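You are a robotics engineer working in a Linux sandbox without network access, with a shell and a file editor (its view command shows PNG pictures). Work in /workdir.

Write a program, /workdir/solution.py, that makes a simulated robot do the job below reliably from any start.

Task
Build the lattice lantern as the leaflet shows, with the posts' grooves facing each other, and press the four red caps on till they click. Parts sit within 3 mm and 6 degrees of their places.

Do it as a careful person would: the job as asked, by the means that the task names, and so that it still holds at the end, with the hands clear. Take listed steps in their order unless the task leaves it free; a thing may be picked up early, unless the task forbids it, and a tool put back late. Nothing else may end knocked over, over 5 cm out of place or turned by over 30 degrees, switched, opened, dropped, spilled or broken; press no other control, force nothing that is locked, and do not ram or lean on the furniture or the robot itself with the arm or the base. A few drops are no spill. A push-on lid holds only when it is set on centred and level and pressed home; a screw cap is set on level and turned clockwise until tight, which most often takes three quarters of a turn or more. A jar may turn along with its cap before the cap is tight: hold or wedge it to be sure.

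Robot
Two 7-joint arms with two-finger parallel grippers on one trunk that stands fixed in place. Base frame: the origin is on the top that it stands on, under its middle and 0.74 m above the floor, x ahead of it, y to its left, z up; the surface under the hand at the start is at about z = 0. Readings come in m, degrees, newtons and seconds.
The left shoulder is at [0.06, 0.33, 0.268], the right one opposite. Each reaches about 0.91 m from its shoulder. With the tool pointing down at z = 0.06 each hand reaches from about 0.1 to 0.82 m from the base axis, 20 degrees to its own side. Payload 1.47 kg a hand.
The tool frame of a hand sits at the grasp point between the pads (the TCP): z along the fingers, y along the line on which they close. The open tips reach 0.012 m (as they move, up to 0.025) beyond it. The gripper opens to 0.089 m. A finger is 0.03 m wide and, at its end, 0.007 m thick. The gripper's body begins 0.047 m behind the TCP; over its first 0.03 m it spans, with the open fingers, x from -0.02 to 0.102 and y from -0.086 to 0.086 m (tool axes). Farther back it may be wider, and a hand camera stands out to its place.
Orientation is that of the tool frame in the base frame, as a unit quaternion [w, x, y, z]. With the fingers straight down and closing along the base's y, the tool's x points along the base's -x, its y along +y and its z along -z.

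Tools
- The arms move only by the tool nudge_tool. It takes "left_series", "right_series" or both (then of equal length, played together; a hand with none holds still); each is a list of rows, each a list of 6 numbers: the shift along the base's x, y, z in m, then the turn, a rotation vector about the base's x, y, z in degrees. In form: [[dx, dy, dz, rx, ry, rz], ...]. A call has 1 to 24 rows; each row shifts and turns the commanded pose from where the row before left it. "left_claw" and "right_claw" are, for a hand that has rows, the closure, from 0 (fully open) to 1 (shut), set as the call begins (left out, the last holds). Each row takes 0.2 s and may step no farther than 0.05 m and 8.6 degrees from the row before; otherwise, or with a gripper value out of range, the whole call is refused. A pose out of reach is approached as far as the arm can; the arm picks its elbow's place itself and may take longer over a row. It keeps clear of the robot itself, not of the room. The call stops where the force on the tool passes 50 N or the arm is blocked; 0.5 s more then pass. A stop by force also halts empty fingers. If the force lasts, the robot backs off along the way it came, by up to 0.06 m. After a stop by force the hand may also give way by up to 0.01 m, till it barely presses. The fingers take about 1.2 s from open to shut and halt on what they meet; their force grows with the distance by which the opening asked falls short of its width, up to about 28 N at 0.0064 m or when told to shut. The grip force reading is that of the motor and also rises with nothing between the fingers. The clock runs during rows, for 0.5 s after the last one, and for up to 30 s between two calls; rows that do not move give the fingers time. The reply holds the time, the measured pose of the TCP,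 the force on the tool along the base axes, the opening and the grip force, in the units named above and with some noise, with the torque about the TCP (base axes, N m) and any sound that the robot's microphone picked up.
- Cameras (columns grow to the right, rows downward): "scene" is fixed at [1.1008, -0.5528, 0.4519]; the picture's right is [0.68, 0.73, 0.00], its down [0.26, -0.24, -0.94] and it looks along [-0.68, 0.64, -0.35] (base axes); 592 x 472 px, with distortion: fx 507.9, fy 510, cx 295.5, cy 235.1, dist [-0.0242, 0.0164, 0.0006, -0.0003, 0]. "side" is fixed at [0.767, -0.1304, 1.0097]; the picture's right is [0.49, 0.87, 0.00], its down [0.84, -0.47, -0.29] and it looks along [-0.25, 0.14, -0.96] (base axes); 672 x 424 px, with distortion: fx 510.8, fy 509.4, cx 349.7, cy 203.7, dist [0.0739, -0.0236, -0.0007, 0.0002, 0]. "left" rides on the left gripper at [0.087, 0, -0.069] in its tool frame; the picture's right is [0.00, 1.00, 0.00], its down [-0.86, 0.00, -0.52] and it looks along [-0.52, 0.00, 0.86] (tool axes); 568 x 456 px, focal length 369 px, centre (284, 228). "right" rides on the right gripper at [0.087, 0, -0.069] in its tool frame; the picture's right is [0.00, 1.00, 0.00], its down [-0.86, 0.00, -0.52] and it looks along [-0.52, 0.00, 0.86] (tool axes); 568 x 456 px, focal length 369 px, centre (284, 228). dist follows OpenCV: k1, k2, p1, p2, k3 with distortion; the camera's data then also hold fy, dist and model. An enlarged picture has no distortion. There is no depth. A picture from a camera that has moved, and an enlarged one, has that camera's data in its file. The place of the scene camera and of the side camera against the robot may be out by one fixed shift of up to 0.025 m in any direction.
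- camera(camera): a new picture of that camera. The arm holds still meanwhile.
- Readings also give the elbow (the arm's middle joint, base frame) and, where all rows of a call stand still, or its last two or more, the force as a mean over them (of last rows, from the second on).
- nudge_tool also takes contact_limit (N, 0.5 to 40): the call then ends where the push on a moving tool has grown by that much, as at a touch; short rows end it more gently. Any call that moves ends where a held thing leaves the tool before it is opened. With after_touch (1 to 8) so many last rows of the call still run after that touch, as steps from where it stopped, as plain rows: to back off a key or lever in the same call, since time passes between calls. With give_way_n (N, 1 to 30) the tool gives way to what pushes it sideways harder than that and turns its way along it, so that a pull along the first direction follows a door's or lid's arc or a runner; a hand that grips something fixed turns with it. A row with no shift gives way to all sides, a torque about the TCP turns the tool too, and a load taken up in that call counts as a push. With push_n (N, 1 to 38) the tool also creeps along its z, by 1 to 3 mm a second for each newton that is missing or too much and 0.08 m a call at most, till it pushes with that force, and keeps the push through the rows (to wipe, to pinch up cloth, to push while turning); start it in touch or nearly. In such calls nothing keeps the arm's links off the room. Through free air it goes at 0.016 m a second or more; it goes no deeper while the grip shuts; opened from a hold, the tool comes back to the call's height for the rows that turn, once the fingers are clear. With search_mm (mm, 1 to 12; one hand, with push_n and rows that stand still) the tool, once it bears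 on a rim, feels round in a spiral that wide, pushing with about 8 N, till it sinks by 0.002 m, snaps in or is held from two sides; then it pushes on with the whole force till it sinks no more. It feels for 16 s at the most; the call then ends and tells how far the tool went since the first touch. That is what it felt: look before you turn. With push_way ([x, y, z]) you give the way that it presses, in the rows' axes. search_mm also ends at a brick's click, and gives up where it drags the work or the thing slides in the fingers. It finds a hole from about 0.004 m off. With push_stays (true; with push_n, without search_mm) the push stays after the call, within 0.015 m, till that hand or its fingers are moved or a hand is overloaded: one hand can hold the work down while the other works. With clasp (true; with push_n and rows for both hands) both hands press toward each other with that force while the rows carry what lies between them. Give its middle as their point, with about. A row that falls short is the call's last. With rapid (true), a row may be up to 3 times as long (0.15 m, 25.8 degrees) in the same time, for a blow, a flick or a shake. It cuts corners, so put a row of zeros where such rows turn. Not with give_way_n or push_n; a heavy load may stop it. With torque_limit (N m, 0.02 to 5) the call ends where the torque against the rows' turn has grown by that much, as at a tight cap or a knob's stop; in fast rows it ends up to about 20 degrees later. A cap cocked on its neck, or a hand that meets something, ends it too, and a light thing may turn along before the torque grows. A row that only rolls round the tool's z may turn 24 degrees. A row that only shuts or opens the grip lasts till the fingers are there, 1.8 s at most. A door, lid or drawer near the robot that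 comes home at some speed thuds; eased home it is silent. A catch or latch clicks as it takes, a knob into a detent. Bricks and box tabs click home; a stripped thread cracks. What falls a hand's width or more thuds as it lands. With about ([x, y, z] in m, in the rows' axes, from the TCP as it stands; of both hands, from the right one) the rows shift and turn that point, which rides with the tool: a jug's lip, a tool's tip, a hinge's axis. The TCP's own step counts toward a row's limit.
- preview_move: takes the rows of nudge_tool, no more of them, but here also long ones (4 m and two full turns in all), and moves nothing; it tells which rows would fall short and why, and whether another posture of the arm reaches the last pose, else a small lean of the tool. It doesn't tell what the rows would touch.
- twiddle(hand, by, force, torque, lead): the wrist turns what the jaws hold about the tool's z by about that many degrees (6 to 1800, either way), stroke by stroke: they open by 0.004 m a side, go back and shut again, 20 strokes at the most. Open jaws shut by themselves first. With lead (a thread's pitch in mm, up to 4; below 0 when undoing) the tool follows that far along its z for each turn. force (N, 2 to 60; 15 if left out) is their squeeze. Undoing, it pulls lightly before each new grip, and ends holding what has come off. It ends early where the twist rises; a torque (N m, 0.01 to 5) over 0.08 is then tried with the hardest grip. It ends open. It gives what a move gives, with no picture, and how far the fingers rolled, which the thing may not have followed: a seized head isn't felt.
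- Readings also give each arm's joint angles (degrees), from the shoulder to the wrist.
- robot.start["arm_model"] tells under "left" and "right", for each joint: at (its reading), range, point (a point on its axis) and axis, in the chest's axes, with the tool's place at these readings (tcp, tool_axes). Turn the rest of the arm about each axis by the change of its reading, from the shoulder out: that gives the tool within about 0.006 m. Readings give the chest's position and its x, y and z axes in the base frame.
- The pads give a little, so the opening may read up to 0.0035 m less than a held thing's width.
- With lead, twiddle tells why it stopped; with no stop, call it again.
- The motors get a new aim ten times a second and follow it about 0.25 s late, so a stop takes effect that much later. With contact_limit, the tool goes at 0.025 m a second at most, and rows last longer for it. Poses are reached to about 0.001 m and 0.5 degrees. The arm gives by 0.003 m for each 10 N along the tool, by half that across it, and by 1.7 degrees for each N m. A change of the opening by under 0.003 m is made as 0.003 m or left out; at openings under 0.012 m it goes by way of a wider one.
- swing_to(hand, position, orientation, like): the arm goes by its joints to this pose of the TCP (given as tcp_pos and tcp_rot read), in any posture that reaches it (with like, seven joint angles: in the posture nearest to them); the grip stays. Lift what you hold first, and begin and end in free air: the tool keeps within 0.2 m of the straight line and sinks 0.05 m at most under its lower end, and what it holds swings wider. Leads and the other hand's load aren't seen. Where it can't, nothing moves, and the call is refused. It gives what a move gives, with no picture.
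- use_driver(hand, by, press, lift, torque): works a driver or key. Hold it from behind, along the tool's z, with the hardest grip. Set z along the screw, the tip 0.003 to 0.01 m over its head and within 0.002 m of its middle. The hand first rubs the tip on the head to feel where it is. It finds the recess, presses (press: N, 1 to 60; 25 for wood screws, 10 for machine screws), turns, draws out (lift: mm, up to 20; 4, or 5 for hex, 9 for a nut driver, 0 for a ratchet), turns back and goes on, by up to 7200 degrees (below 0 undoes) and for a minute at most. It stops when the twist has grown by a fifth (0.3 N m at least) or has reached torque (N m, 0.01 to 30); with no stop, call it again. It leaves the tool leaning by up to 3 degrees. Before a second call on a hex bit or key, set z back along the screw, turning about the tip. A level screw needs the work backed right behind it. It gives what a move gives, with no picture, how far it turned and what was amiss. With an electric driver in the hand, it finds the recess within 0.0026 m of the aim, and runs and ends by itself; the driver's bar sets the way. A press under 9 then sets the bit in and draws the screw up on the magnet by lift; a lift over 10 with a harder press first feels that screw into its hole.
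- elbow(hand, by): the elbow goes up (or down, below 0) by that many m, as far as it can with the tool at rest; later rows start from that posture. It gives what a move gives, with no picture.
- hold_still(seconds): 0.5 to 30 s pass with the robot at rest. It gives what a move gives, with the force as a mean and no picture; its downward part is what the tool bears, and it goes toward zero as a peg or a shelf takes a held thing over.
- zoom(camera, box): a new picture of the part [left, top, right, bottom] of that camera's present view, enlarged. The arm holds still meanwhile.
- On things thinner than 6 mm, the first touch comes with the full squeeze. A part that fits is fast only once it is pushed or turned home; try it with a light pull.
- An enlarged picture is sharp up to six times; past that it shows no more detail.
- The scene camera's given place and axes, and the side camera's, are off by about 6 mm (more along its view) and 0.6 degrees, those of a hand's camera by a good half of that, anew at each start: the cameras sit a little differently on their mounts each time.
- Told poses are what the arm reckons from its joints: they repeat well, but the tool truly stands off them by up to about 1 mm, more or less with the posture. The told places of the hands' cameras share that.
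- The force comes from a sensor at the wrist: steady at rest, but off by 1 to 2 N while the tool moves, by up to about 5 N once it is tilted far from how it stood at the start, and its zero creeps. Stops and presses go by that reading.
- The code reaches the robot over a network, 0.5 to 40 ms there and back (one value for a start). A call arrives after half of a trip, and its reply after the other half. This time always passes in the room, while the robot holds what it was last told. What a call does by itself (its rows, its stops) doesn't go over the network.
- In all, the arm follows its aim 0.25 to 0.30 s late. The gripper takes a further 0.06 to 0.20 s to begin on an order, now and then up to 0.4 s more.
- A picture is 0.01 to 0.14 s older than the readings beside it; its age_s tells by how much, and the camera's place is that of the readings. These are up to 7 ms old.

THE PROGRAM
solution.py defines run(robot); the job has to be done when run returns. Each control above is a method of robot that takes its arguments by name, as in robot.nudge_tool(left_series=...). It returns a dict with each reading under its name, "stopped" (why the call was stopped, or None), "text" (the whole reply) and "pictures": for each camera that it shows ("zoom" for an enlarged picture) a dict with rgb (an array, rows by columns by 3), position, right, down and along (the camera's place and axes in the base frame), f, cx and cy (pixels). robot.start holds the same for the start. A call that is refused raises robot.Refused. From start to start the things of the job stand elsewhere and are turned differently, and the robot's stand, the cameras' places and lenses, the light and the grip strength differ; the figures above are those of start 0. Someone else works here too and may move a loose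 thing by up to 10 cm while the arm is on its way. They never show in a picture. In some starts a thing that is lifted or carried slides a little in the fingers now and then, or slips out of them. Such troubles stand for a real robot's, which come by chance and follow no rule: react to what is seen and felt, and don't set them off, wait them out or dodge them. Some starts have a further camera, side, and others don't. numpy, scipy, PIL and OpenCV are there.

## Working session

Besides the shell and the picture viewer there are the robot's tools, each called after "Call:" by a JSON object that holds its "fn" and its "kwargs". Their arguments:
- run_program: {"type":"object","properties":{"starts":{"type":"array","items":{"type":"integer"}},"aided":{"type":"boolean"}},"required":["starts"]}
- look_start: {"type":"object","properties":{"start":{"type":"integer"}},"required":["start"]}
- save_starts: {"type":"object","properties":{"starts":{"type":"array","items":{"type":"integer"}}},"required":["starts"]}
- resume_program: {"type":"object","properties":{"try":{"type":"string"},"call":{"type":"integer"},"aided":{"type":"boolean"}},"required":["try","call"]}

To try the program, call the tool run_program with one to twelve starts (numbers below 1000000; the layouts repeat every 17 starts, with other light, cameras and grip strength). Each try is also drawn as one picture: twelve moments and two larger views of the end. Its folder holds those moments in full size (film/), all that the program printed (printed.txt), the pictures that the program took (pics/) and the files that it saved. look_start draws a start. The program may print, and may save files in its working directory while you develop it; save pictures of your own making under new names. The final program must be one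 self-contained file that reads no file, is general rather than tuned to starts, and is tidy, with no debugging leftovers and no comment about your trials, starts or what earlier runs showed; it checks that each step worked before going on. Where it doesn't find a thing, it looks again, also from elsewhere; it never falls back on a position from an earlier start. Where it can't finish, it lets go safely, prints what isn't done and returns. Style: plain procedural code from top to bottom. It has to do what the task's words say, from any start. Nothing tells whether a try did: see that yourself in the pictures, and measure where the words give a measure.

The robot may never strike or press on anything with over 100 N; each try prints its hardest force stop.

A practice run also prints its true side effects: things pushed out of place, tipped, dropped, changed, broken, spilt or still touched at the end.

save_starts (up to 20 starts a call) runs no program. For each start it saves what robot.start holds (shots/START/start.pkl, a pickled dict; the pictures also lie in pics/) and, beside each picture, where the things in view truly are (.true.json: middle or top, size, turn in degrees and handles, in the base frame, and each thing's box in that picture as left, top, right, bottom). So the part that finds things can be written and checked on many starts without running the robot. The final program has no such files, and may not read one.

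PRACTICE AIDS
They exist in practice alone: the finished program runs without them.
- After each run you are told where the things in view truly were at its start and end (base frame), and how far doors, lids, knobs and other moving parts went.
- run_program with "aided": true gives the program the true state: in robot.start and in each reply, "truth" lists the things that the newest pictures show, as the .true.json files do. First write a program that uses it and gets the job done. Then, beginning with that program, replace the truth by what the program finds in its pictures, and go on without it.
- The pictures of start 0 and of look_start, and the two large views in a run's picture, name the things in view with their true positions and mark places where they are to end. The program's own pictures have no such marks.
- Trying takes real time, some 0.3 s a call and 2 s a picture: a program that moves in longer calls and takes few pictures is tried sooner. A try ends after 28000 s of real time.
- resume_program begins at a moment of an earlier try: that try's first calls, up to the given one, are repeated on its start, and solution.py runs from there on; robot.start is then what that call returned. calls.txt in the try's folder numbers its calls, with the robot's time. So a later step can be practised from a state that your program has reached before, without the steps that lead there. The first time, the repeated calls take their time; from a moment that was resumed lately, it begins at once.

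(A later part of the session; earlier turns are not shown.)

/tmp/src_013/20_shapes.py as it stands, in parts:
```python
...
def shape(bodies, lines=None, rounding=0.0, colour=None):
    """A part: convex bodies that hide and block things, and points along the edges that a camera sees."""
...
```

View /workdir/start0/pics/000_scene.png

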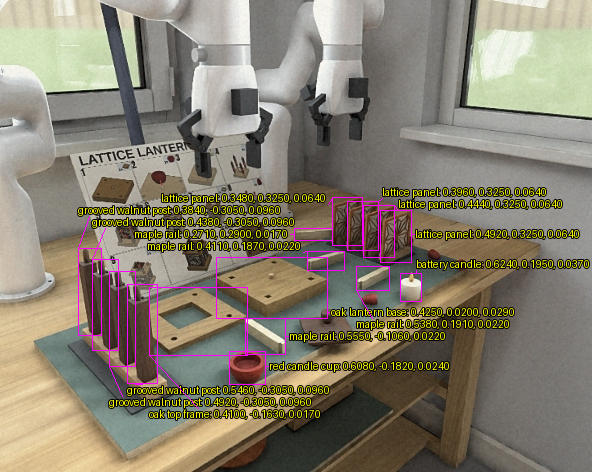

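Call:
{"fn": "run_program", "kwargs": {"starts": [34,35,39,40,42,44,47,49]}}

```text
start 34: the program ran to its end; ended at 1746 s after 1264 calls; force stops 0; side effects: none; picture: runs/020_start34/film.png
truly, at the start (base frame, m): oak lantern base middle [0.425, 0.02, 0.029], turned 90.0 degrees; red candle cup middle [0.608, -0.182, 0.024], turned 73.0 degrees; battery candle middle [0.624, 0.195, 0.037], turned 99.0 degrees; grooved walnut post middle [0.546, -0.305, 0.096], turned 90.0 degrees; lattice panel middle [0.492, 0.325, 0.064], turned 90.0 degrees; maple rail middle [0.271, 0.29, 0.017], turned -146.0 degrees; grooved walnut post middle [0.492, -0.305, 0.096], turned 90.0 degrees; lattice panel middle [0.444, 0.325, 0.064], turned 90.0 degrees; maple rail middle [0.411, 0.187, 0.022], turned 81.0 degrees; grooved walnut post middle [0.438, -0.305, 0.096], turned 90.0 degrees; lattice panel middle [0.396, 0.325, 0.064], turned 90.0 degrees; maple rail middle [0.555, -0.106, 0.022], turned 178.0 degrees; grooved walnut post middle [0.384, -0.305, 0.096], turned 90.0 degrees; lattice panel middle [0.348, 0.325, 0.064], turned 90.0 degrees; maple rail middle [0.538, 0.191, 0.022], turned 92.0 degrees; oak top frame middle [0.41, -0.163, 0.017], turned 90.0 degrees
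truly, at the end (base frame, m): oak lantern base middle [0.426, 0.021, 0.029], turned 90.0 degrees; red candle cup middle [0.427, 0.021, 0.05], turned 13.0 degrees; battery candle middle [0.427, 0.02, 0.076], turned -171.0 degrees; grooved walnut post middle [0.372, 0.075, 0.098], turned -91.0 degrees; lattice panel middle [0.426, -0.033, 0.086], turned -1.0 degrees; maple rail middle [0.372, 0.022, 0.145], turned -90.0 degrees; grooved walnut post middle [0.372, -0.033, 0.098], turned -1.0 degrees; lattice panel middle [0.427, 0.075, 0.086], turned 180.0 degrees; maple rail middle [0.48, 0.02, 0.145], turned 89.0 degrees; grooved walnut post middle [0.481, 0.074, 0.098], turned 179.0 degrees; lattice panel middle [0.372, 0.022, 0.086], turned -91.0 degrees; maple rail middle [0.427, 0.075, 0.145], turned 180.0 degrees; grooved walnut post middle [0.48, -0.034, 0.098], turned 89.0 degrees; lattice panel middle [0.48, 0.02, 0.086], turned -91.0 degrees; maple rail middle [0.426, -0.033, 0.145], turned -1.0 degrees; oak top frame middle [0.427, 0.02, 0.161], turned 179.0 degrees
Trying again: the cap is not seen in the hand.
Trying again: the cap is not seen in the hand.
Trying again: the cap is not seen in the hand.
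Trying again: the cap lies otherwise than it seemed.
real 2262 cpu 264 calls 1262 sim 1746.0

start 35: the program ran to its end; ended at 1678 s after 1298 calls; force stops 0; side effects: none; picture: runs/020_start35/film.png
truly, at the start (base frame, m): oak lantern base middle [0.425, 0.02, 0.029], turned 90.0 degrees; red candle cup middle [0.623, -0.314, 0.024], turned -145.0 degrees; battery candle middle [0.579, 0.143, 0.037], turned -99.0 degrees; grooved walnut post middle [0.546, -0.305, 0.096], turned 90.0 degrees; lattice panel middle [0.492, 0.325, 0.064], turned 90.0 degrees; maple rail middle [0.32, 0.162, 0.022], turned -137.0 degrees; grooved walnut post middle [0.492, -0.305, 0.096], turned 90.0 degrees; lattice panel middle [0.444, 0.325, 0.064], turned 90.0 degrees; maple rail middle [0.404, 0.21, 0.022], turned -105.0 degrees; grooved walnut post middle [0.438, -0.305, 0.096], turned 90.0 degrees; lattice panel middle [0.396, 0.325, 0.064], turned 90.0 degrees; maple rail middle [0.444, 0.185, 0.022], turned 90.0 degrees; grooved walnut post middle [0.384, -0.305, 0.096], turned 90.0 degrees; lattice panel middle [0.348, 0.325, 0.064], turned 90.0 degrees; maple rail middle [0.492, 0.185, 0.022], turned 90.0 degrees; oak top frame middle [0.41, -0.163, 0.017], turned 90.0 degrees
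truly, at the end (base frame, m): oak lantern base middle [0.427, 0.02, 0.029], turned 90.0 degrees; red candle cup middle [0.427, 0.019, 0.05], turned -26.0 degrees; battery candle middle [0.427, 0.02, 0.076], turned 171.0 degrees; grooved walnut post middle [0.481, 0.074, 0.098], turned -179.0 degrees; lattice panel middle [0.372, 0.02, 0.086], turned -90.0 degrees; maple rail middle [0.427, 0.074, 0.145], turned 1.0 degrees; grooved walnut post middle [0.481, -0.034, 0.098], turned 90.0 degrees; lattice panel middle [0.427, -0.034, 0.086], turned 0.0 degrees; maple rail middle [0.372, 0.02, 0.145], turned -90.0 degrees; grooved walnut post middle [0.373, -0.034, 0.098], turned 0.0 degrees; lattice panel middle [0.481, 0.019, 0.086], turned 91.0 degrees; maple rail middle [0.481, 0.019, 0.145], turned -89.0 degrees; grooved walnut post middle [0.372, 0.074, 0.098], turned -90.0 degrees; lattice panel middle [0.427, 0.074, 0.086], turned -179.0 degrees; maple rail middle [0.427, -0.034, 0.145], turned 180.0 degrees; oak top frame middle [0.427, 0.02, 0.161], turned -180.0 degrees
Trying again: the post lies otherwise than it seemed.
Trying again: the post lies otherwise than it seemed.
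Trying again: the post has slid in the fingers.
Trying again: the panel has slid in the fingers.
real 2052 cpu 197 calls 1298 sim 1677.8

start 39: the program ran to its end; ended at 1630 s after 1236 calls; force stops 0; side effects: none; picture: runs/020_start39/film.png
truly, at the start (base frame, m): oak lantern base middle [0.425, 0.02, 0.029], turned 90.0 degrees; red candle cup middle [0.623, -0.356, 0.024], turned 172.0 degrees; battery candle middle [0.509, 0.157, 0.037], turned 159.0 degrees; grooved walnut post middle [0.546, -0.305, 0.096], turned 90.0 degrees; lattice panel middle [0.492, 0.325, 0.064], turned 90.0 degrees; maple rail middle [0.348, 0.185, 0.022], turned 90.0 degrees; grooved walnut post middle [0.492, -0.305, 0.096], turned 90.0 degrees; lattice panel middle [0.444, 0.325, 0.064], turned 90.0 degrees; maple rail middle [0.306, 0.039, 0.022], turned -109.0 degrees; grooved walnut post middle [0.438, -0.305, 0.096], turned 90.0 degrees; lattice panel middle [0.396, 0.325, 0.064], turned 90.0 degrees; maple rail middle [0.444, 0.185, 0.022], turned 90.0 degrees; grooved walnut post middle [0.384, -0.305, 0.096], turned 90.0 degrees; lattice panel middle [0.348, 0.325, 0.064], turned 90.0 degrees; maple rail middle [0.446, 0.399, 0.022], turned 176.0 degrees; oak top frame middle [0.41, -0.163, 0.017], turned 90.0 degrees
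truly, at the end (base frame, m): oak lantern base middle [0.426, 0.019, 0.029], turned 90.0 degrees; red candle cup middle [0.427, 0.019, 0.05], turned -97.0 degrees; battery candle middle [0.428, 0.019, 0.076], turned -79.0 degrees; grooved walnut post middle [0.48, -0.035, 0.098], turned 90.0 degrees; lattice panel middle [0.481, 0.019, 0.086], turned 90.0 degrees; maple rail middle [0.427, -0.035, 0.145], turned 0.0 degrees; grooved walnut post middle [0.373, 0.073, 0.098], turned -90.0 degrees; lattice panel middle [0.372, 0.02, 0.086], turned 90.0 degrees; maple rail middle [0.481, 0.019, 0.145], turned -90.0 degrees; grooved walnut post middle [0.372, -0.035, 0.098], turned 0.0 degrees; lattice panel middle [0.427, -0.035, 0.086], turned 179.0 degrees; maple rail middle [0.427, 0.073, 0.145], turned -180.0 degrees; grooved walnut post middle [0.481, 0.073, 0.098], turned -180.0 degrees; lattice panel middle [0.427, 0.073, 0.086], turned -180.0 degrees; maple rail middle [0.372, 0.019, 0.145], turned -90.0 degrees; oak top frame middle [0.427, 0.019, 0.161], turned 90.0 degrees
real 2049 cpu 196 calls 1236 sim 1629.8

start 40: the program ran to its end; ended at 1401 s after 1031 calls; force stops 0; side effects: lantern cap2 is still touched; picture: runs/020_start40/film.png
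truly, at the start (base frame, m): oak lantern base middle [0.425, 0.02, 0.029], turned 90.0 degrees; red candle cup middle [0.544, -0.125, 0.024], turned -23.0 degrees; battery candle middle [0.628, -0.115, 0.037], turned -88.0 degrees; grooved walnut post middle [0.546, -0.305, 0.096], turned 90.0 degrees; lattice panel middle [0.492, 0.325, 0.064], turned 90.0 degrees; maple rail middle [0.348, 0.185, 0.022], turned 90.0 degrees; grooved walnut post middle [0.492, -0.305, 0.096], turned 90.0 degrees; lattice panel middle [0.444, 0.325, 0.064], turned 90.0 degrees; maple rail middle [0.259, 0.322, 0.016], turned 165.0 degrees; grooved walnut post middle [0.438, -0.305, 0.096], turned 90.0 degrees; lattice panel middle [0.396, 0.325, 0.064], turned 90.0 degrees; maple rail middle [0.444, 0.185, 0.022], turned 90.0 degrees; grooved walnut post middle [0.384, -0.305, 0.096], turned 90.0 degrees; lattice panel middle [0.348, 0.325, 0.064], turned 90.0 degrees; maple rail middle [0.492, 0.185, 0.022], turned 90.0 degrees; oak top frame middle [0.41, -0.163, 0.017], turned 90.0 degrees
truly, at the end (base frame, m): oak lantern base middle [0.426, 0.021, 0.029], turned 90.0 degrees; red candle cup middle [0.426, 0.02, 0.05], turned -23.0 degrees; battery candle middle [0.426, 0.02, 0.076], turned -30.0 degrees; grooved walnut post middle [0.372, -0.033, 0.098], turned 0.0 degrees; lattice panel middle [0.372, 0.02, 0.086], turned 90.0 degrees; maple rail middle [0.48, 0.021, 0.145], turned -90.0 degrees; grooved walnut post middle [0.372, 0.074, 0.098], turned -90.0 degrees; lattice panel middle [0.48, 0.021, 0.086], turned 90.0 degrees; maple rail middle [0.372, 0.02, 0.145], turned -90.0 degrees; grooved walnut post middle [0.48, 0.075, 0.098], turned -180.0 degrees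; lattice panel middle [0.427, -0.033, 0.086], turned 0.0 degrees; maple rail middle [0.427, -0.034, 0.145], turned 180.0 degrees; grooved walnut post middle [0.48, -0.033, 0.098], turned 91.0 degrees; lattice panel middle [0.427, 0.075, 0.086], turned -180.0 degrees; maple rail middle [0.426, 0.075, 0.145], turned -180.0 degrees; oak top frame middle [0.426, 0.021, 0.161], turned 91.0 degrees
Trying again: the post lies otherwise than it seemed.
Trying again: the post lies otherwise than it seemed.
Trying again: no clear way was found.
Trying again: no clear way was found.
Trying again: no clear way was found.
Trying again: no clear way was found.
Trying again: no clear way was found.
Trying again: no clear way was found.
Trying again: no clear way was found.
Trying again: no clear way was found.
Trying again: no clear way was found.
Trying again: no clear way was found.
Trying again: no clear way was found.
Traceback (most recent call last):
  File "solution.py", line 1896, in run
    try: _run(robot)
         ~~~~^^^^^^^
  File "solution.py", line 1822, in run
    if not build(kind):
           ~~~~~^^^^^^
  File "solution.py", line 1811, in build
    work_on(kind)
    ~~~~~~~^^^^^^
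  File "solution.py", line 1784, in work_on
    hand = holder()
  File "solution.py", line 1875, in holder
    if NOW.get('setbacks',0)>MAXSET: raise RuntimeError('too many setbacks')
                                     ^^^^^^^^^^^^^^^^^^^^^^^^^^^^^^^^^^^^^^^
RuntimeError: too many setbacks

real 1879 cpu 237 calls 1031 sim 1401.3

start 42: the program ran to its end; ended at 1895 s after 1424 calls; force stops 0; side effects: none; picture: runs/020_start42/film.png
truly, at the start (base frame, m): oak lantern base middle [0.425, 0.02, 0.029], turned 90.0 degrees; red candle cup middle [0.628, -0.203, 0.024], turned -127.0 degrees; battery candle middle [0.674, -0.118, 0.019], turned 91.0 degrees; grooved walnut post middle [0.546, -0.305, 0.096], turned 90.0 degrees; lattice panel middle [0.492, 0.325, 0.064], turned 90.0 degrees; maple rail middle [0.327, 0.13, 0.022], turned 166.0 degrees; grooved walnut post middle [0.492, -0.305, 0.096], turned 90.0 degrees; lattice panel middle [0.444, 0.325, 0.064], turned 90.0 degrees; maple rail middle [0.396, 0.185, 0.022], turned 90.0 degrees; grooved walnut post middle [0.438, -0.305, 0.096], turned 90.0 degrees; lattice panel middle [0.396, 0.325, 0.064], turned 90.0 degrees; maple rail middle [0.444, 0.185, 0.022], turned 90.0 degrees; grooved walnut post middle [0.384, -0.305, 0.096], turned 90.0 degrees; lattice panel middle [0.348, 0.325, 0.064], turned 90.0 degrees; maple rail middle [0.638, 0.166, 0.02], turned 122.0 degrees; oak top frame middle [0.41, -0.163, 0.017], turned 90.0 degrees
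truly, at the end (base frame, m): oak lantern base middle [0.426, 0.02, 0.029], turned 90.0 degrees; red candle cup middle [0.426, 0.02, 0.05], turned 44.0 degrees; battery candle middle [0.426, 0.02, 0.076], turned 160.0 degrees; grooved walnut post middle [0.372, 0.074, 0.098], turned -90.0 degrees; lattice panel middle [0.427, -0.034, 0.086], turned 0.0 degrees; maple rail middle [0.48, 0.02, 0.145], turned -90.0 degrees; grooved walnut post middle [0.48, -0.034, 0.098], turned 90.0 degrees; lattice panel middle [0.372, 0.021, 0.086], turned -90.0 degrees; maple rail middle [0.372, 0.021, 0.145], turned -90.0 degrees; grooved walnut post middle [0.372, -0.034, 0.098], turned 0.0 degrees; lattice panel middle [0.427, 0.075, 0.086], turned -180.0 degrees; maple rail middle [0.427, -0.034, 0.145], turned 180.0 degrees; grooved walnut post middle [0.48, 0.074, 0.098], turned -180.0 degrees; lattice panel middle [0.48, 0.02, 0.086], turned -90.0 degrees; maple rail middle [0.426, 0.075, 0.145], turned 0.0 degrees; oak top frame middle [0.427, 0.02, 0.161], turned -180.0 degrees
Trying again: no candle can be gripped where it lies.
Trying again: the candle lies otherwise than it seemed.
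Trying again: the candle met something above its seat.
Trying again: the candle met something above its seat.
Trying again: the candle met something above its seat.
Trying again: the candle met something above its seat.
Trying again: the candle met something above its seat.
Trying again: the candle is not where it was.
Trying again: the candle lies otherwise than it seemed.
Trying again: the cap is not seen in the hand.
real 2437 cpu 290 calls 1422 sim 1895.5

start 44: the program ran to its end; ended at 1669 s after 1278 calls; force stops 0; side effects: none; picture: runs/020_start44/film.png
truly, at the start (base frame, m): oak lantern base middle [0.425, 0.02, 0.029], turned 90.0 degrees; red candle cup middle [0.639, -0.349, 0.02], turned 26.0 degrees; battery candle middle [0.551, -0.089, 0.037], turned 88.0 degrees; grooved walnut post middle [0.546, -0.305, 0.096], turned 90.0 degrees; lattice panel middle [0.492, 0.325, 0.064], turned 90.0 degrees; maple rail middle [0.311, 0.208, 0.022], turned -62.0 degrees; grooved walnut post middle [0.492, -0.305, 0.096], turned 90.0 degrees; lattice panel middle [0.444, 0.325, 0.064], turned 90.0 degrees; maple rail middle [0.402, 0.153, 0.022], turned 18.0 degrees; grooved walnut post middle [0.438, -0.305, 0.096], turned 90.0 degrees; lattice panel middle [0.396, 0.325, 0.064], turned 90.0 degrees; maple rail middle [0.574, 0.199, 0.022], turned -134.0 degrees; grooved walnut post middle [0.384, -0.305, 0.096], turned 90.0 degrees; lattice panel middle [0.348, 0.325, 0.064], turned 90.0 degrees; maple rail middle [0.492, 0.185, 0.022], turned 90.0 degrees; oak top frame middle [0.41, -0.163, 0.017], turned 90.0 degrees
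truly, at the end (base frame, m): oak lantern base middle [0.426, 0.02, 0.029], turned 90.0 degrees; red candle cup middle [0.426, 0.021, 0.05], turned -38.0 degrees; battery candle middle [0.426, 0.021, 0.076], turned 29.0 degrees; grooved walnut post middle [0.48, -0.034, 0.098], turned 90.0 degrees; lattice panel middle [0.426, -0.034, 0.086], turned 0.0 degrees; maple rail middle [0.426, 0.075, 0.145], turned 0.0 degrees; grooved walnut post middle [0.372, -0.034, 0.098], turned 0.0 degrees; lattice panel middle [0.372, 0.021, 0.086], turned -90.0 degrees; maple rail middle [0.426, -0.034, 0.145], turned 0.0 degrees; grooved walnut post middle [0.48, 0.074, 0.098], turned -180.0 degrees; lattice panel middle [0.426, 0.074, 0.086], turned -180.0 degrees; maple rail middle [0.481, 0.02, 0.145], turned -90.0 degrees; grooved walnut post middle [0.372, 0.074, 0.098], turned -90.0 degrees; lattice panel middle [0.48, 0.02, 0.086], turned -90.0 degrees; maple rail middle [0.372, 0.021, 0.145], turned -90.0 degrees; oak top frame middle [0.426, 0.02, 0.161], turned 180.0 degrees
Trying again: the cup lies otherwise than it seemed.
Trying again: the cup lies otherwise than it seemed.
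Trying again: the post lies otherwise than it seemed.
Trying again: the post has slid in the fingers.
Trying again: the cap did not go in.
real 2114 cpu 214 calls 1278 sim 1668.8

start 47: the program ran to its end; ended at 1735 s after 1307 calls; force stops 0; side effects: none; picture: runs/020_start47/film.png
truly, at the start (base frame, m): oak lantern base middle [0.456, 0.067, 0.029], turned 45.0 degrees; red candle cup middle [0.443, -0.214, 0.024], turned 142.0 degrees; battery candle middle [0.509, -0.134, 0.037], turned -78.0 degrees; grooved walnut post middle [0.312, -0.248, 0.096], turned 45.0 degrees; lattice panel middle [0.719, 0.235, 0.064], turned 45.0 degrees; maple rail middle [0.549, 0.404, 0.01], turned 88.0 degrees; grooved walnut post middle [0.274, -0.21, 0.096], turned 45.0 degrees; lattice panel middle [0.685, 0.269, 0.064], turned 45.0 degrees; maple rail middle [0.552, 0.204, 0.022], turned 45.0 degrees; grooved walnut post middle [0.235, -0.172, 0.096], turned 45.0 degrees; lattice panel middle [0.651, 0.303, 0.064], turned 45.0 degrees; maple rail middle [0.586, 0.17, 0.022], turned 45.0 degrees; grooved walnut post middle [0.197, -0.134, 0.096], turned 45.0 degrees; lattice panel middle [0.617, 0.337, 0.064], turned 45.0 degrees; maple rail middle [0.615, 0.11, 0.022], turned 84.0 degrees; oak top frame middle [0.316, -0.052, 0.017], turned 45.0 degrees
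truly, at the end (base frame, m): oak lantern base middle [0.458, 0.067, 0.029], turned 45.0 degrees; red candle cup middle [0.458, 0.067, 0.05], turned -157.0 degrees; battery candle middle [0.459, 0.067, 0.076], turned -17.0 degrees; grooved walnut post middle [0.458, 0.143, 0.098], turned -135.0 degrees; lattice panel middle [0.42, 0.106, 0.086], turned -135.0 degrees; maple rail middle [0.496, 0.105, 0.145], turned -45.0 degrees; grooved walnut post middle [0.381, 0.067, 0.098], turned -45.0 degrees; lattice panel middle [0.419, 0.029, 0.086], turned -45.0 degrees; maple rail middle [0.496, 0.029, 0.145], turned -135.0 degrees; grooved walnut post middle [0.458, -0.009, 0.098], turned 45.0 degrees; lattice panel middle [0.496, 0.029, 0.086], turned -135.0 degrees; maple rail middle [0.42, 0.106, 0.145], turned -135.0 degrees; grooved walnut post middle [0.534, 0.067, 0.098], turned 135.0 degrees; lattice panel middle [0.496, 0.105, 0.086], turned -45.0 degrees; maple rail middle [0.419, 0.029, 0.145], turned 135.0 degrees; oak top frame middle [0.458, 0.067, 0.161], turned 45.0 degrees
Trying again: the rail lies otherwise than it seemed.
Trying again: the arm was stopped on its way.
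Trying again: no cap can be gripped where it lies.
Trying again: the arm was stopped on its way.
Trying again: the roof has left the fingers.
real 2222 cpu 238 calls 1307 sim 1734.6

start 49: the program ran to its end; ended at 1576 s after 1220 calls; force stops 1, the hardest at 51 N; side effects: none; picture: runs/020_start49/film.png
truly, at the start (base frame, m): oak lantern base middle [0.475, 0.17, 0.029], turned 90.0 degrees; red candle cup middle [0.679, -0.089, 0.024], turned 34.0 degrees; battery candle middle [0.605, 0.299, 0.037], turned 138.0 degrees; grooved walnut post middle [0.596, -0.155, 0.096], turned 90.0 degrees; lattice panel middle [0.542, 0.475, 0.064], turned 90.0 degrees; maple rail middle [0.398, 0.335, 0.022], turned 90.0 degrees; grooved walnut post middle [0.542, -0.155, 0.096], turned 90.0 degrees; lattice panel middle [0.494, 0.475, 0.064], turned 90.0 degrees; maple rail middle [0.446, 0.335, 0.022], turned 90.0 degrees; grooved walnut post middle [0.488, -0.155, 0.096], turned 90.0 degrees; lattice panel middle [0.446, 0.475, 0.064], turned 90.0 degrees; maple rail middle [0.494, 0.335, 0.022], turned 90.0 degrees; grooved walnut post middle [0.434, -0.155, 0.096], turned 90.0 degrees; lattice panel middle [0.398, 0.475, 0.064], turned 90.0 degrees; maple rail middle [0.542, 0.335, 0.022], turned 90.0 degrees; oak top frame middle [0.46, -0.013, 0.017], turned 90.0 degrees
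truly, at the end (base frame, m): oak lantern base middle [0.477, 0.17, 0.029], turned 90.0 degrees; red candle cup middle [0.477, 0.17, 0.05], turned -116.0 degrees; battery candle middle [0.477, 0.17, 0.076], turned 79.0 degrees; grooved walnut post middle [0.531, 0.116, 0.098], turned 90.0 degrees; lattice panel middle [0.531, 0.169, 0.086], turned 90.0 degrees; maple rail middle [0.423, 0.17, 0.145], turned 90.0 degrees; grooved walnut post middle [0.422, 0.224, 0.098], turned -90.0 degrees; lattice panel middle [0.477, 0.116, 0.086], turned 0.0 degrees; maple rail middle [0.531, 0.169, 0.145], turned 90.0 degrees; grooved walnut post middle [0.422, 0.116, 0.098], turned 0.0 degrees; lattice panel middle [0.476, 0.224, 0.086], turned 180.0 degrees; maple rail middle [0.476, 0.224, 0.145], turned 0.0 degrees; grooved walnut post middle [0.531, 0.224, 0.098], turned 180.0 degrees; lattice panel middle [0.423, 0.169, 0.086], turned -90.0 degrees; maple rail middle [0.477, 0.116, 0.145], turned 0.0 degrees; oak top frame middle [0.477, 0.17, 0.161], turned -180.0 degrees
Trying again: the cap lies otherwise than it seemed.
real 1989 cpu 205 calls 1220 sim 1575.7
```

```bash
cd /workdir && for s in 34 35 39 40 42 44 47 49; do echo "== $s"; grep -E "SETBACK|SOUND|STOPPED|REFUSED|NEAR|pressed|LAY" runs/020_start$s/dbg.txt | cut -c1-190; done
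```

```text
== 34
[873 1158s] REFUSED swing_to a move was refused: it found no way there; nothing moved
[912 1213s] SOUND heard snap
[914 1216s] pressed cap left by 1.4388 proud 0.1572 [-2.6  4.1 40.2] 1
[955 1284s] SETBACK the cap is not seen in the hand
[968 1297s] SETBACK the cap is not seen in the hand
[971 1300s] REFUSED swing_to a move was refused: it found no way there; nothing moved
[986 1322s] SETBACK the cap is not seen in the hand
[987 1323s] LAY DOWN (367.5 -173.3 22.2|-100.84 -41.77 -100.84) 0.0
[1005 1388s] SETBACK the cap lies otherwise than it seemed
[1062 1487s] SOUND heard snap
[1064 1490s] pressed cap right by 0.7604 proud 0.5536 [-5.2 -3.6 41. ] 1
[1130 1581s] SOUND heard snap
[1132 1584s] pressed cap left by 1.8676 proud 0.6871 [-1.8  2.2 34.9] 1
[1199 1674s] SOUND heard snap
[1201 1677s] pressed cap left by 0.6606 proud 0.6788 [-5.6  2.7 40.9] 1
== 35
[178 249s] SETBACK the post lies otherwise than it seemed
[287 382s] SETBACK the post lies otherwise than it seemed
[366 476s] SETBACK the post has slid in the fingers
[429 548s] SETBACK the panel has slid in the fingers
[968 1228s] SOUND heard snap
[970 1232s] pressed cap left by -0.1848 proud 2.0299 [-0.9  2.2 38.6] 1
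[986 1256s] pressed cap left by 0.4299 proud 1.3536 [-1.   2.1 36.4] 1
[1053 1347s] SOUND heard snap
[1055 1350s] pressed cap right by 0.7123 proud 0.9464 [-5.2 -2.9 39.6] 1
[1122 1440s] SOUND heard snap
[1124 1443s] pressed cap left by 1.3415 proud 0.3979 [-3.   5.6 40.1] 1
[1150 1473s] LAY DOWN (348.2 -173.0 22.2|-100.84 -41.77 -100.84) 0.0
[1219 1580s] SOUND heard snap
[1221 1582s] pressed cap left by -0.632 proud 2.2714 [-1.6  3.4 43.2] 1
[1237 1607s] pressed cap left by 0.0348 proud 1.6901 [-1.6  2.9 41.7] 1
== 39
[929 1212s] SOUND heard snap
[931 1215s] pressed cap left by 1.3061 proud 0.3398 [-2.8  2.8 38.6] 1
[1004 1313s] SOUND heard snap
[1006 1316s] pressed cap left by 0.6682 proud 0.9988 [-3.3  3.7 41.6] 1
[1073 1409s] SOUND heard snap
[1075 1412s] pressed cap right by 0.884 proud 0.6473 [-4.9 -3.  39.8] 1
[1102 1443s] LAY DOWN (342.5 -162.3 22.2|127.28 0.00 127.28) 0.0
[1172 1556s] SOUND heard snap
[1174 1559s] pressed cap left by 1.3297 proud 0.0049 [-7.   2.8 42.4] 1
== 40
[176 249s] SETBACK the post lies otherwise than it seemed
[285 386s] SETBACK the post lies otherwise than it seemed
[921 1194s] SOUND heard snap
[923 1197s] pressed cap right by 0.2986 proud 1.4885 [-3.3 -2.5 37.4] 1
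[990 1300s] SOUND heard snap
[992 1303s] pressed cap right by 0.26 proud 1.2149 [-6.6 -3.2 40.3] 1
[1021 1344s] SETBACK no clear way was found
[1022 1350s] SETBACK no clear way was found
[1023 1356s] SETBACK no clear way was found
[1024 1362s] SETBACK no clear way was found
[1025 1367s] SETBACK no clear way was found
[1026 1372s] SETBACK no clear way was found
[1027 1378s] SETBACK no clear way was found
[1028 1384s] SETBACK no clear way was found
[1029 1390s] SETBACK no clear way was found
[1030 1396s] SETBACK no clear way was found
[1031 1401s] SETBACK no clear way was found
== 42
[122 183s] SETBACK no candle can be gripped where it lies
[155 244s] SETBACK the candle lies otherwise than it seemed
[173 264s] REFUSED swing_to a move was refused: it found no way there; nothing moved
[173 264s] REFUSED swing_to a move was refused: it found no way there; nothing moved
[189 283s] SETBACK the candle met something above its seat
[206 305s] SETBACK the candle met something above its seat
[223 324s] SETBACK the candle met something above its seat
[239 341s] SETBACK the candle met something above its seat
[255 357s] SETBACK the candle met something above its seat
[256 358s] LAY DOWN (570.5 -129.1 12.0|0.00 0.00 -45.00) 0.0
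[272 402s] SETBACK the candle is not where it was
[305 463s] SETBACK the candle lies otherwise than it seemed
[1107 1466s] SOUND heard snap
[1109 1469s] pressed cap left by 1.1382 proud 0.192 [-3.1  5.  41.1] 1
[1178 1574s] SOUND heard snap
[1180 1578s] pressed cap right by 0.5027 proud 0.7339 [-4.8 -2.7 41.2] 1
[1223 1636s] SETBACK the cap is not seen in the hand
[1261 1686s] SOUND heard snap
[1263 1690s] pressed cap right by 1.0653 proud 0.9767 [-2.8 -5.8 41.2] 1
[1290 1720s] LAY DOWN (347.1 -172.5 22.2|-100.84 -41.77 -100.84) 0.0
[1359 1824s] SOUND heard snap
[1361 1827s] pressed cap left by 1.7606 proud 0.3714 [-4.5  3.7 38.7] 1
== 44
[80 136s] SETBACK the cup lies otherwise than it seemed
[87 142s] SETBACK the cup lies otherwise than it seemed
[239 334s] SETBACK the post lies otherwise than it seemed
[369 496s] SETBACK the post has slid in the fingers
[964 1257s] SOUND heard snap
[966 1260s] pressed cap left by 0.1268 proud 1.4789 [-2.8  1.7 39.2] 1
[1031 1357s] SOUND heard snap
[1033 1360s] pressed cap left by 0.6618 proud 0.622 [-3.6  3.9 40.3] 1
[1097 1450s] SOUND heard snap
[1099 1453s] pressed cap right by -0.4868 proud 1.4655 [-6.5 -4.9 40.8] 1
[1177 1544s] SETBACK the cap did not go in
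[1215 1594s] SOUND heard snap
[1217 1597s] pressed cap left by 1.559 proud -0.2631 [-6.   2.6 40.7] 1
== 47
[768 988s] SETBACK the rail lies otherwise than it seemed
[928 1205s] SOUND heard snap
[930 1208s] pressed cap left by 0.5183 proud 1.0895 [-8.8  6.5 46.1] 1
[944 1240s] STOPPED nudge_tool stopped in row 2 (left hand): the arm was blocked (upper arm on something outside); the commanded pose is now the measured one
[944 1240s] NEAR LEAFLET -0.0026 [-27.3  73.9  71.3  32.3 -64.3  91.5 148.2]
[944 1240s] SETBACK the arm was stopped on its way
[1002 1332s] SOUND heard snap
[1004 1335s] pressed cap right by 2.1214 proud -0.2167 [-7.7 -7.6 42.9] 1
[1020 1362s] NEAR LEAFLET 0.0035 [-15.1  72.4  22.5  20.6 -19.6  86.5 137.3]
[1021 1363s] NEAR LEAFLET 0.0038 [-15.1  72.3  22.4  20.7 -19.6  86.5 137.3]
[1071 1427s] SOUND heard snap
[1073 1430s] pressed cap left by 0.2543 proud 1.4519 [-3.4  0.5 39.3] 1
[1082 1439s] SETBACK no cap can be gripped where it lies
[1125 1492s] LAY DOWN (292.1 -49.6 22.2|-35.18 -84.92 -35.18) 0.002
[1195 1599s] SOUND heard snap
[1197 1602s] pressed cap left by 0.226 proud 1.4626 [-2.5  1.3 40.3] 1
[1227 1639s] STOPPED swing_to stopped (right hand): the held thing left the tool; the commanded pose is now the measured one
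[1227 1639s] SOUND heard thud
[1227 1639s] SETBACK the arm was stopped on its way
[1228 1640s] SETBACK the roof has left the fingers
== 49
[902 1143s] NEAR LEAFLET 0.0059 [ -62.5   45.9   -2.1   90.3   66.4  113.4 -141.6]
[903 1144s] NEAR LEAFLET 0.0058 [ -62.5   46.1   -2.1   90.1   66.3  113.5 -141.5]
[906 1147s] NEAR LEAFLET 0.0058 [ -62.5   46.1   -2.1   90.1   66.3  113.5 -141.5]
[911 1159s] SOUND heard snap
[913 1163s] pressed cap left by 0.6552 proud 0.7074 [-4.2  2.4 40.3] 1
[975 1246s] NEAR LEAFLET 0.0055 [ -68.8   53.4    1.2   75.2   50.9  127.3 -141.9]
[984 1263s] SOUND heard snap
[986 1266s] pressed cap left by 1.0104 proud 0.3824 [-10.8   2.5  45.2] 1
[1004 1289s] SETBACK the cap lies otherwise than it seemed
[1060 1363s] SOUND heard snap
[1061 1365s] STOPPED nudge_tool stopped in row 8 (left hand): the force on the tool passed its limit at 51 N (the readings are from after the stop); the commanded pose is now the measured on
[1062 1366s] pressed cap left by 1.1575 proud 0.3398 [-1.   0.5  2.7] 1
[1088 1395s] LAY DOWN (417.1 -3.2 22.2|35.18 -84.92 35.18) 0.0
[1157 1505s] SOUND heard snap
[1159 1508s] pressed cap left by 0.8763 proud 0.1111 [-4.4  2.3 39.2] 1
```

View /workdir/runs/020_start34/film.png

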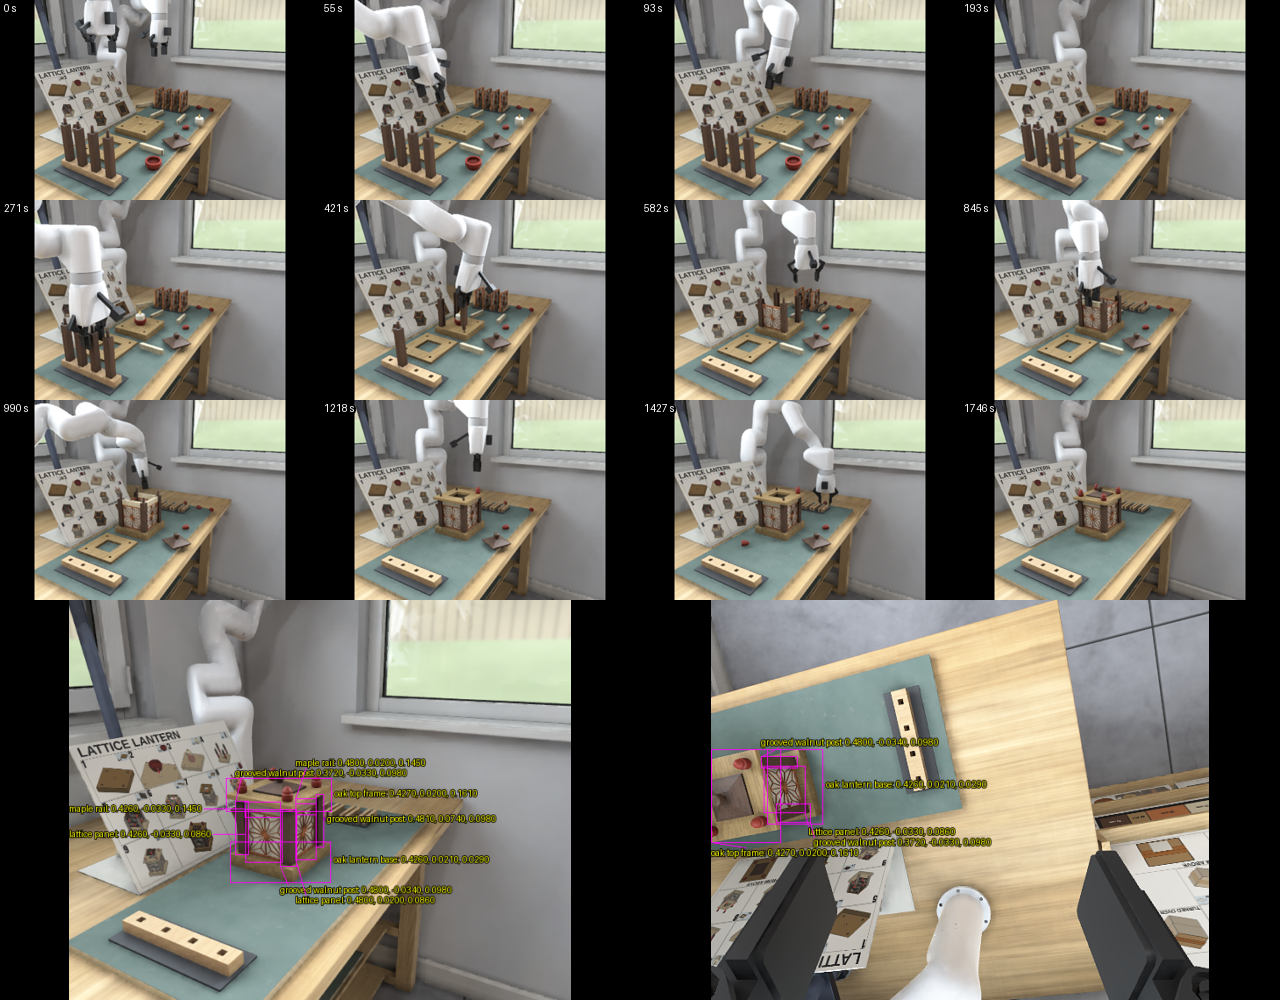

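```bash
cd /workdir && ls runs/020_start34/film runs/020_start34/pics | head -40; python -c "
import cv2
im=cv2.imread('runs/020_start34/film.png'); c=im[750:1000,1040:1215]; c=cv2.rotate(c,cv2.ROTATE_180); cv2.imwrite('v/a.png',cv2.resize(c,None,fx=4,fy=4,interpolation=cv2.INTER_CUBIC))"
```

```text
runs/020_start34/film:
00_0s.png
01_55s.png
02_93s.png
03_193s.png
04_271s.png
05_421s.png
06_582s.png
07_845s.png
08_990s.png
09_1218s.png
10_1427s.png
11_1746s.png

runs/020_start34/pics:
000_left.json
000_left.png
000_right.json
000_right.png
000_scene.json
000_scene.png
000_side.json
000_side.png
011_left.json
011_left.png
014_left.json
014_left.png
018_left.json
018_left.png
021_left.json
021_left.png
026_right.json
026_right.png
030_right.json
030_right.png
033_right.json
033_right.png
037_right.json
037_right.png
041_right.json
```

View /workdir/v/a.png

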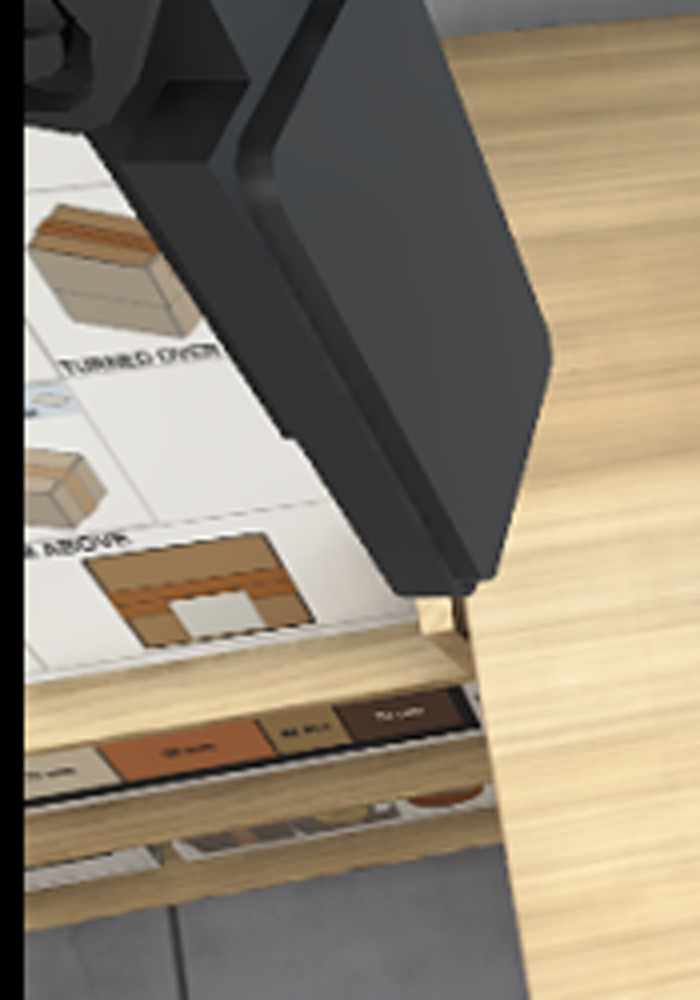

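```bash
cd /workdir && cat > ends.py <<'E'
import cv2,sys,glob,numpy as np
runs=sorted(glob.glob('/workdir/runs/%s_start*'%sys.argv[1]),key=lambda r:int(r.split('start')[1]))
T=[]
for r in runs:
    im=cv2.imread(sorted(glob.glob(r+'/film/*.png'))[-1])
    im=cv2.resize(im,None,fx=400/im.shape[1],fy=400/im.shape[1],interpolation=cv2.INTER_AREA); im=np.pad(im,((0,max(0,330-im.shape[0])),(0,0),(0,0)))[:330]
    cv2.putText(im,r.split('start')[1],(4,20),0,0.7,(0,255,255),2); T.append(im)
while len(T)%4: T.append(T[0]*0)
cv2.imwrite('v/a.png',np.vstack([np.hstack(T[i:i+4]) for i in range(0,len(T),4)]))
E
python ends.py 020; sed -n '/^\[99[0-9] /,$p' runs/020_start40/dbg.txt | cut -c1-260 | head -30
```

```text
[990 1300s] SOUND heard snap
[992 1303s] pressed cap right by 0.26 proud 1.2149 [-6.6 -3.2 40.3] 1
[1000 1311s] lantern ('(-0.1 0.5 0.5|0.00 0.00 0.34)', 0.86) ('(-0.1 0.5 0.6|0.00 0.00 0.31)', 0.89)
[1001 1311s]   scene (-0.4 -0.2 0.2|0.00 0.00 -0.00) 0.7432
[1001 1311s] seated cap [0.2 0.  0.4] 1.0025 [(1.74, 0.85, 0), (1.63, 0.78, 0.05), (1.43, 0.72, 0.2)] 
[1001 1311s] -- checkpoint
[1001 1311s] FETCH cap right seat 1 cost 5.4255 hold (-18.0 0.0 17.0|0.00 90.00 0.00) open 0.0274
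[1011 1332s]    scores cap [(1.68, 0), (1.67, 0), (1.14, 0), (0.94, 0.1), (1.12, 0.1)]
[1011 1332s] measured cap (606.9 -44.1 24.0|12.27 -93.53 11.42) -> (607.0 -44.7 24.2|10.37 -94.38 13.19) 
[1016 1336s] last look 2.6874 0.9451
[1019 1341s] gripped 0.0201 off [-0.  -0.3  0.1 -0.   0.1 -0.2] [-0.6, -0.3, 0.5]
[1020 1343s] -- checkpoint
[1021 1344s] DELIVER cap seat 1 rise 0.004 q [   7.   47.    0.   78.   66.  121. -131.]
[1021 1344s] SETBACK no clear way was found
[1021 1344s] -- checkpoint
[1022 1350s] DELIVER cap seat 1 rise 0.004 q [   5.   34.    0.   98.   72.  109. -136.]
[1022 1350s] SETBACK no clear way was found
[1022 1350s] -- checkpoint
[1023 1356s] DELIVER cap seat 1 rise 0.004 q [   4.   23.    0.  116.   81.   98. -140.]
[1023 1356s] SETBACK no clear way was found
[1023 1356s] -- checkpoint
[1024 1362s] DELIVER cap seat 1 rise 0.004 q [   5.   13.    0.  131.   93.   88. -144.]
[1024 1362s] SETBACK no clear way was found
[1024 1362s] -- checkpoint
[1025 1367s] DELIVER cap seat 1 rise 0.004 q [-23.  38.  30. 131. -79. -69.  10.]
[1025 1367s] SETBACK no clear way was found
[1025 1367s] -- checkpoint
[1026 1372s] DELIVER cap seat 1 rise 0.004 q [   7.   47.    0.   78.   66.  121. -131.]
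[1026 1372s] SETBACK no clear way was found
[1026 1372s] -- checkpoint
```

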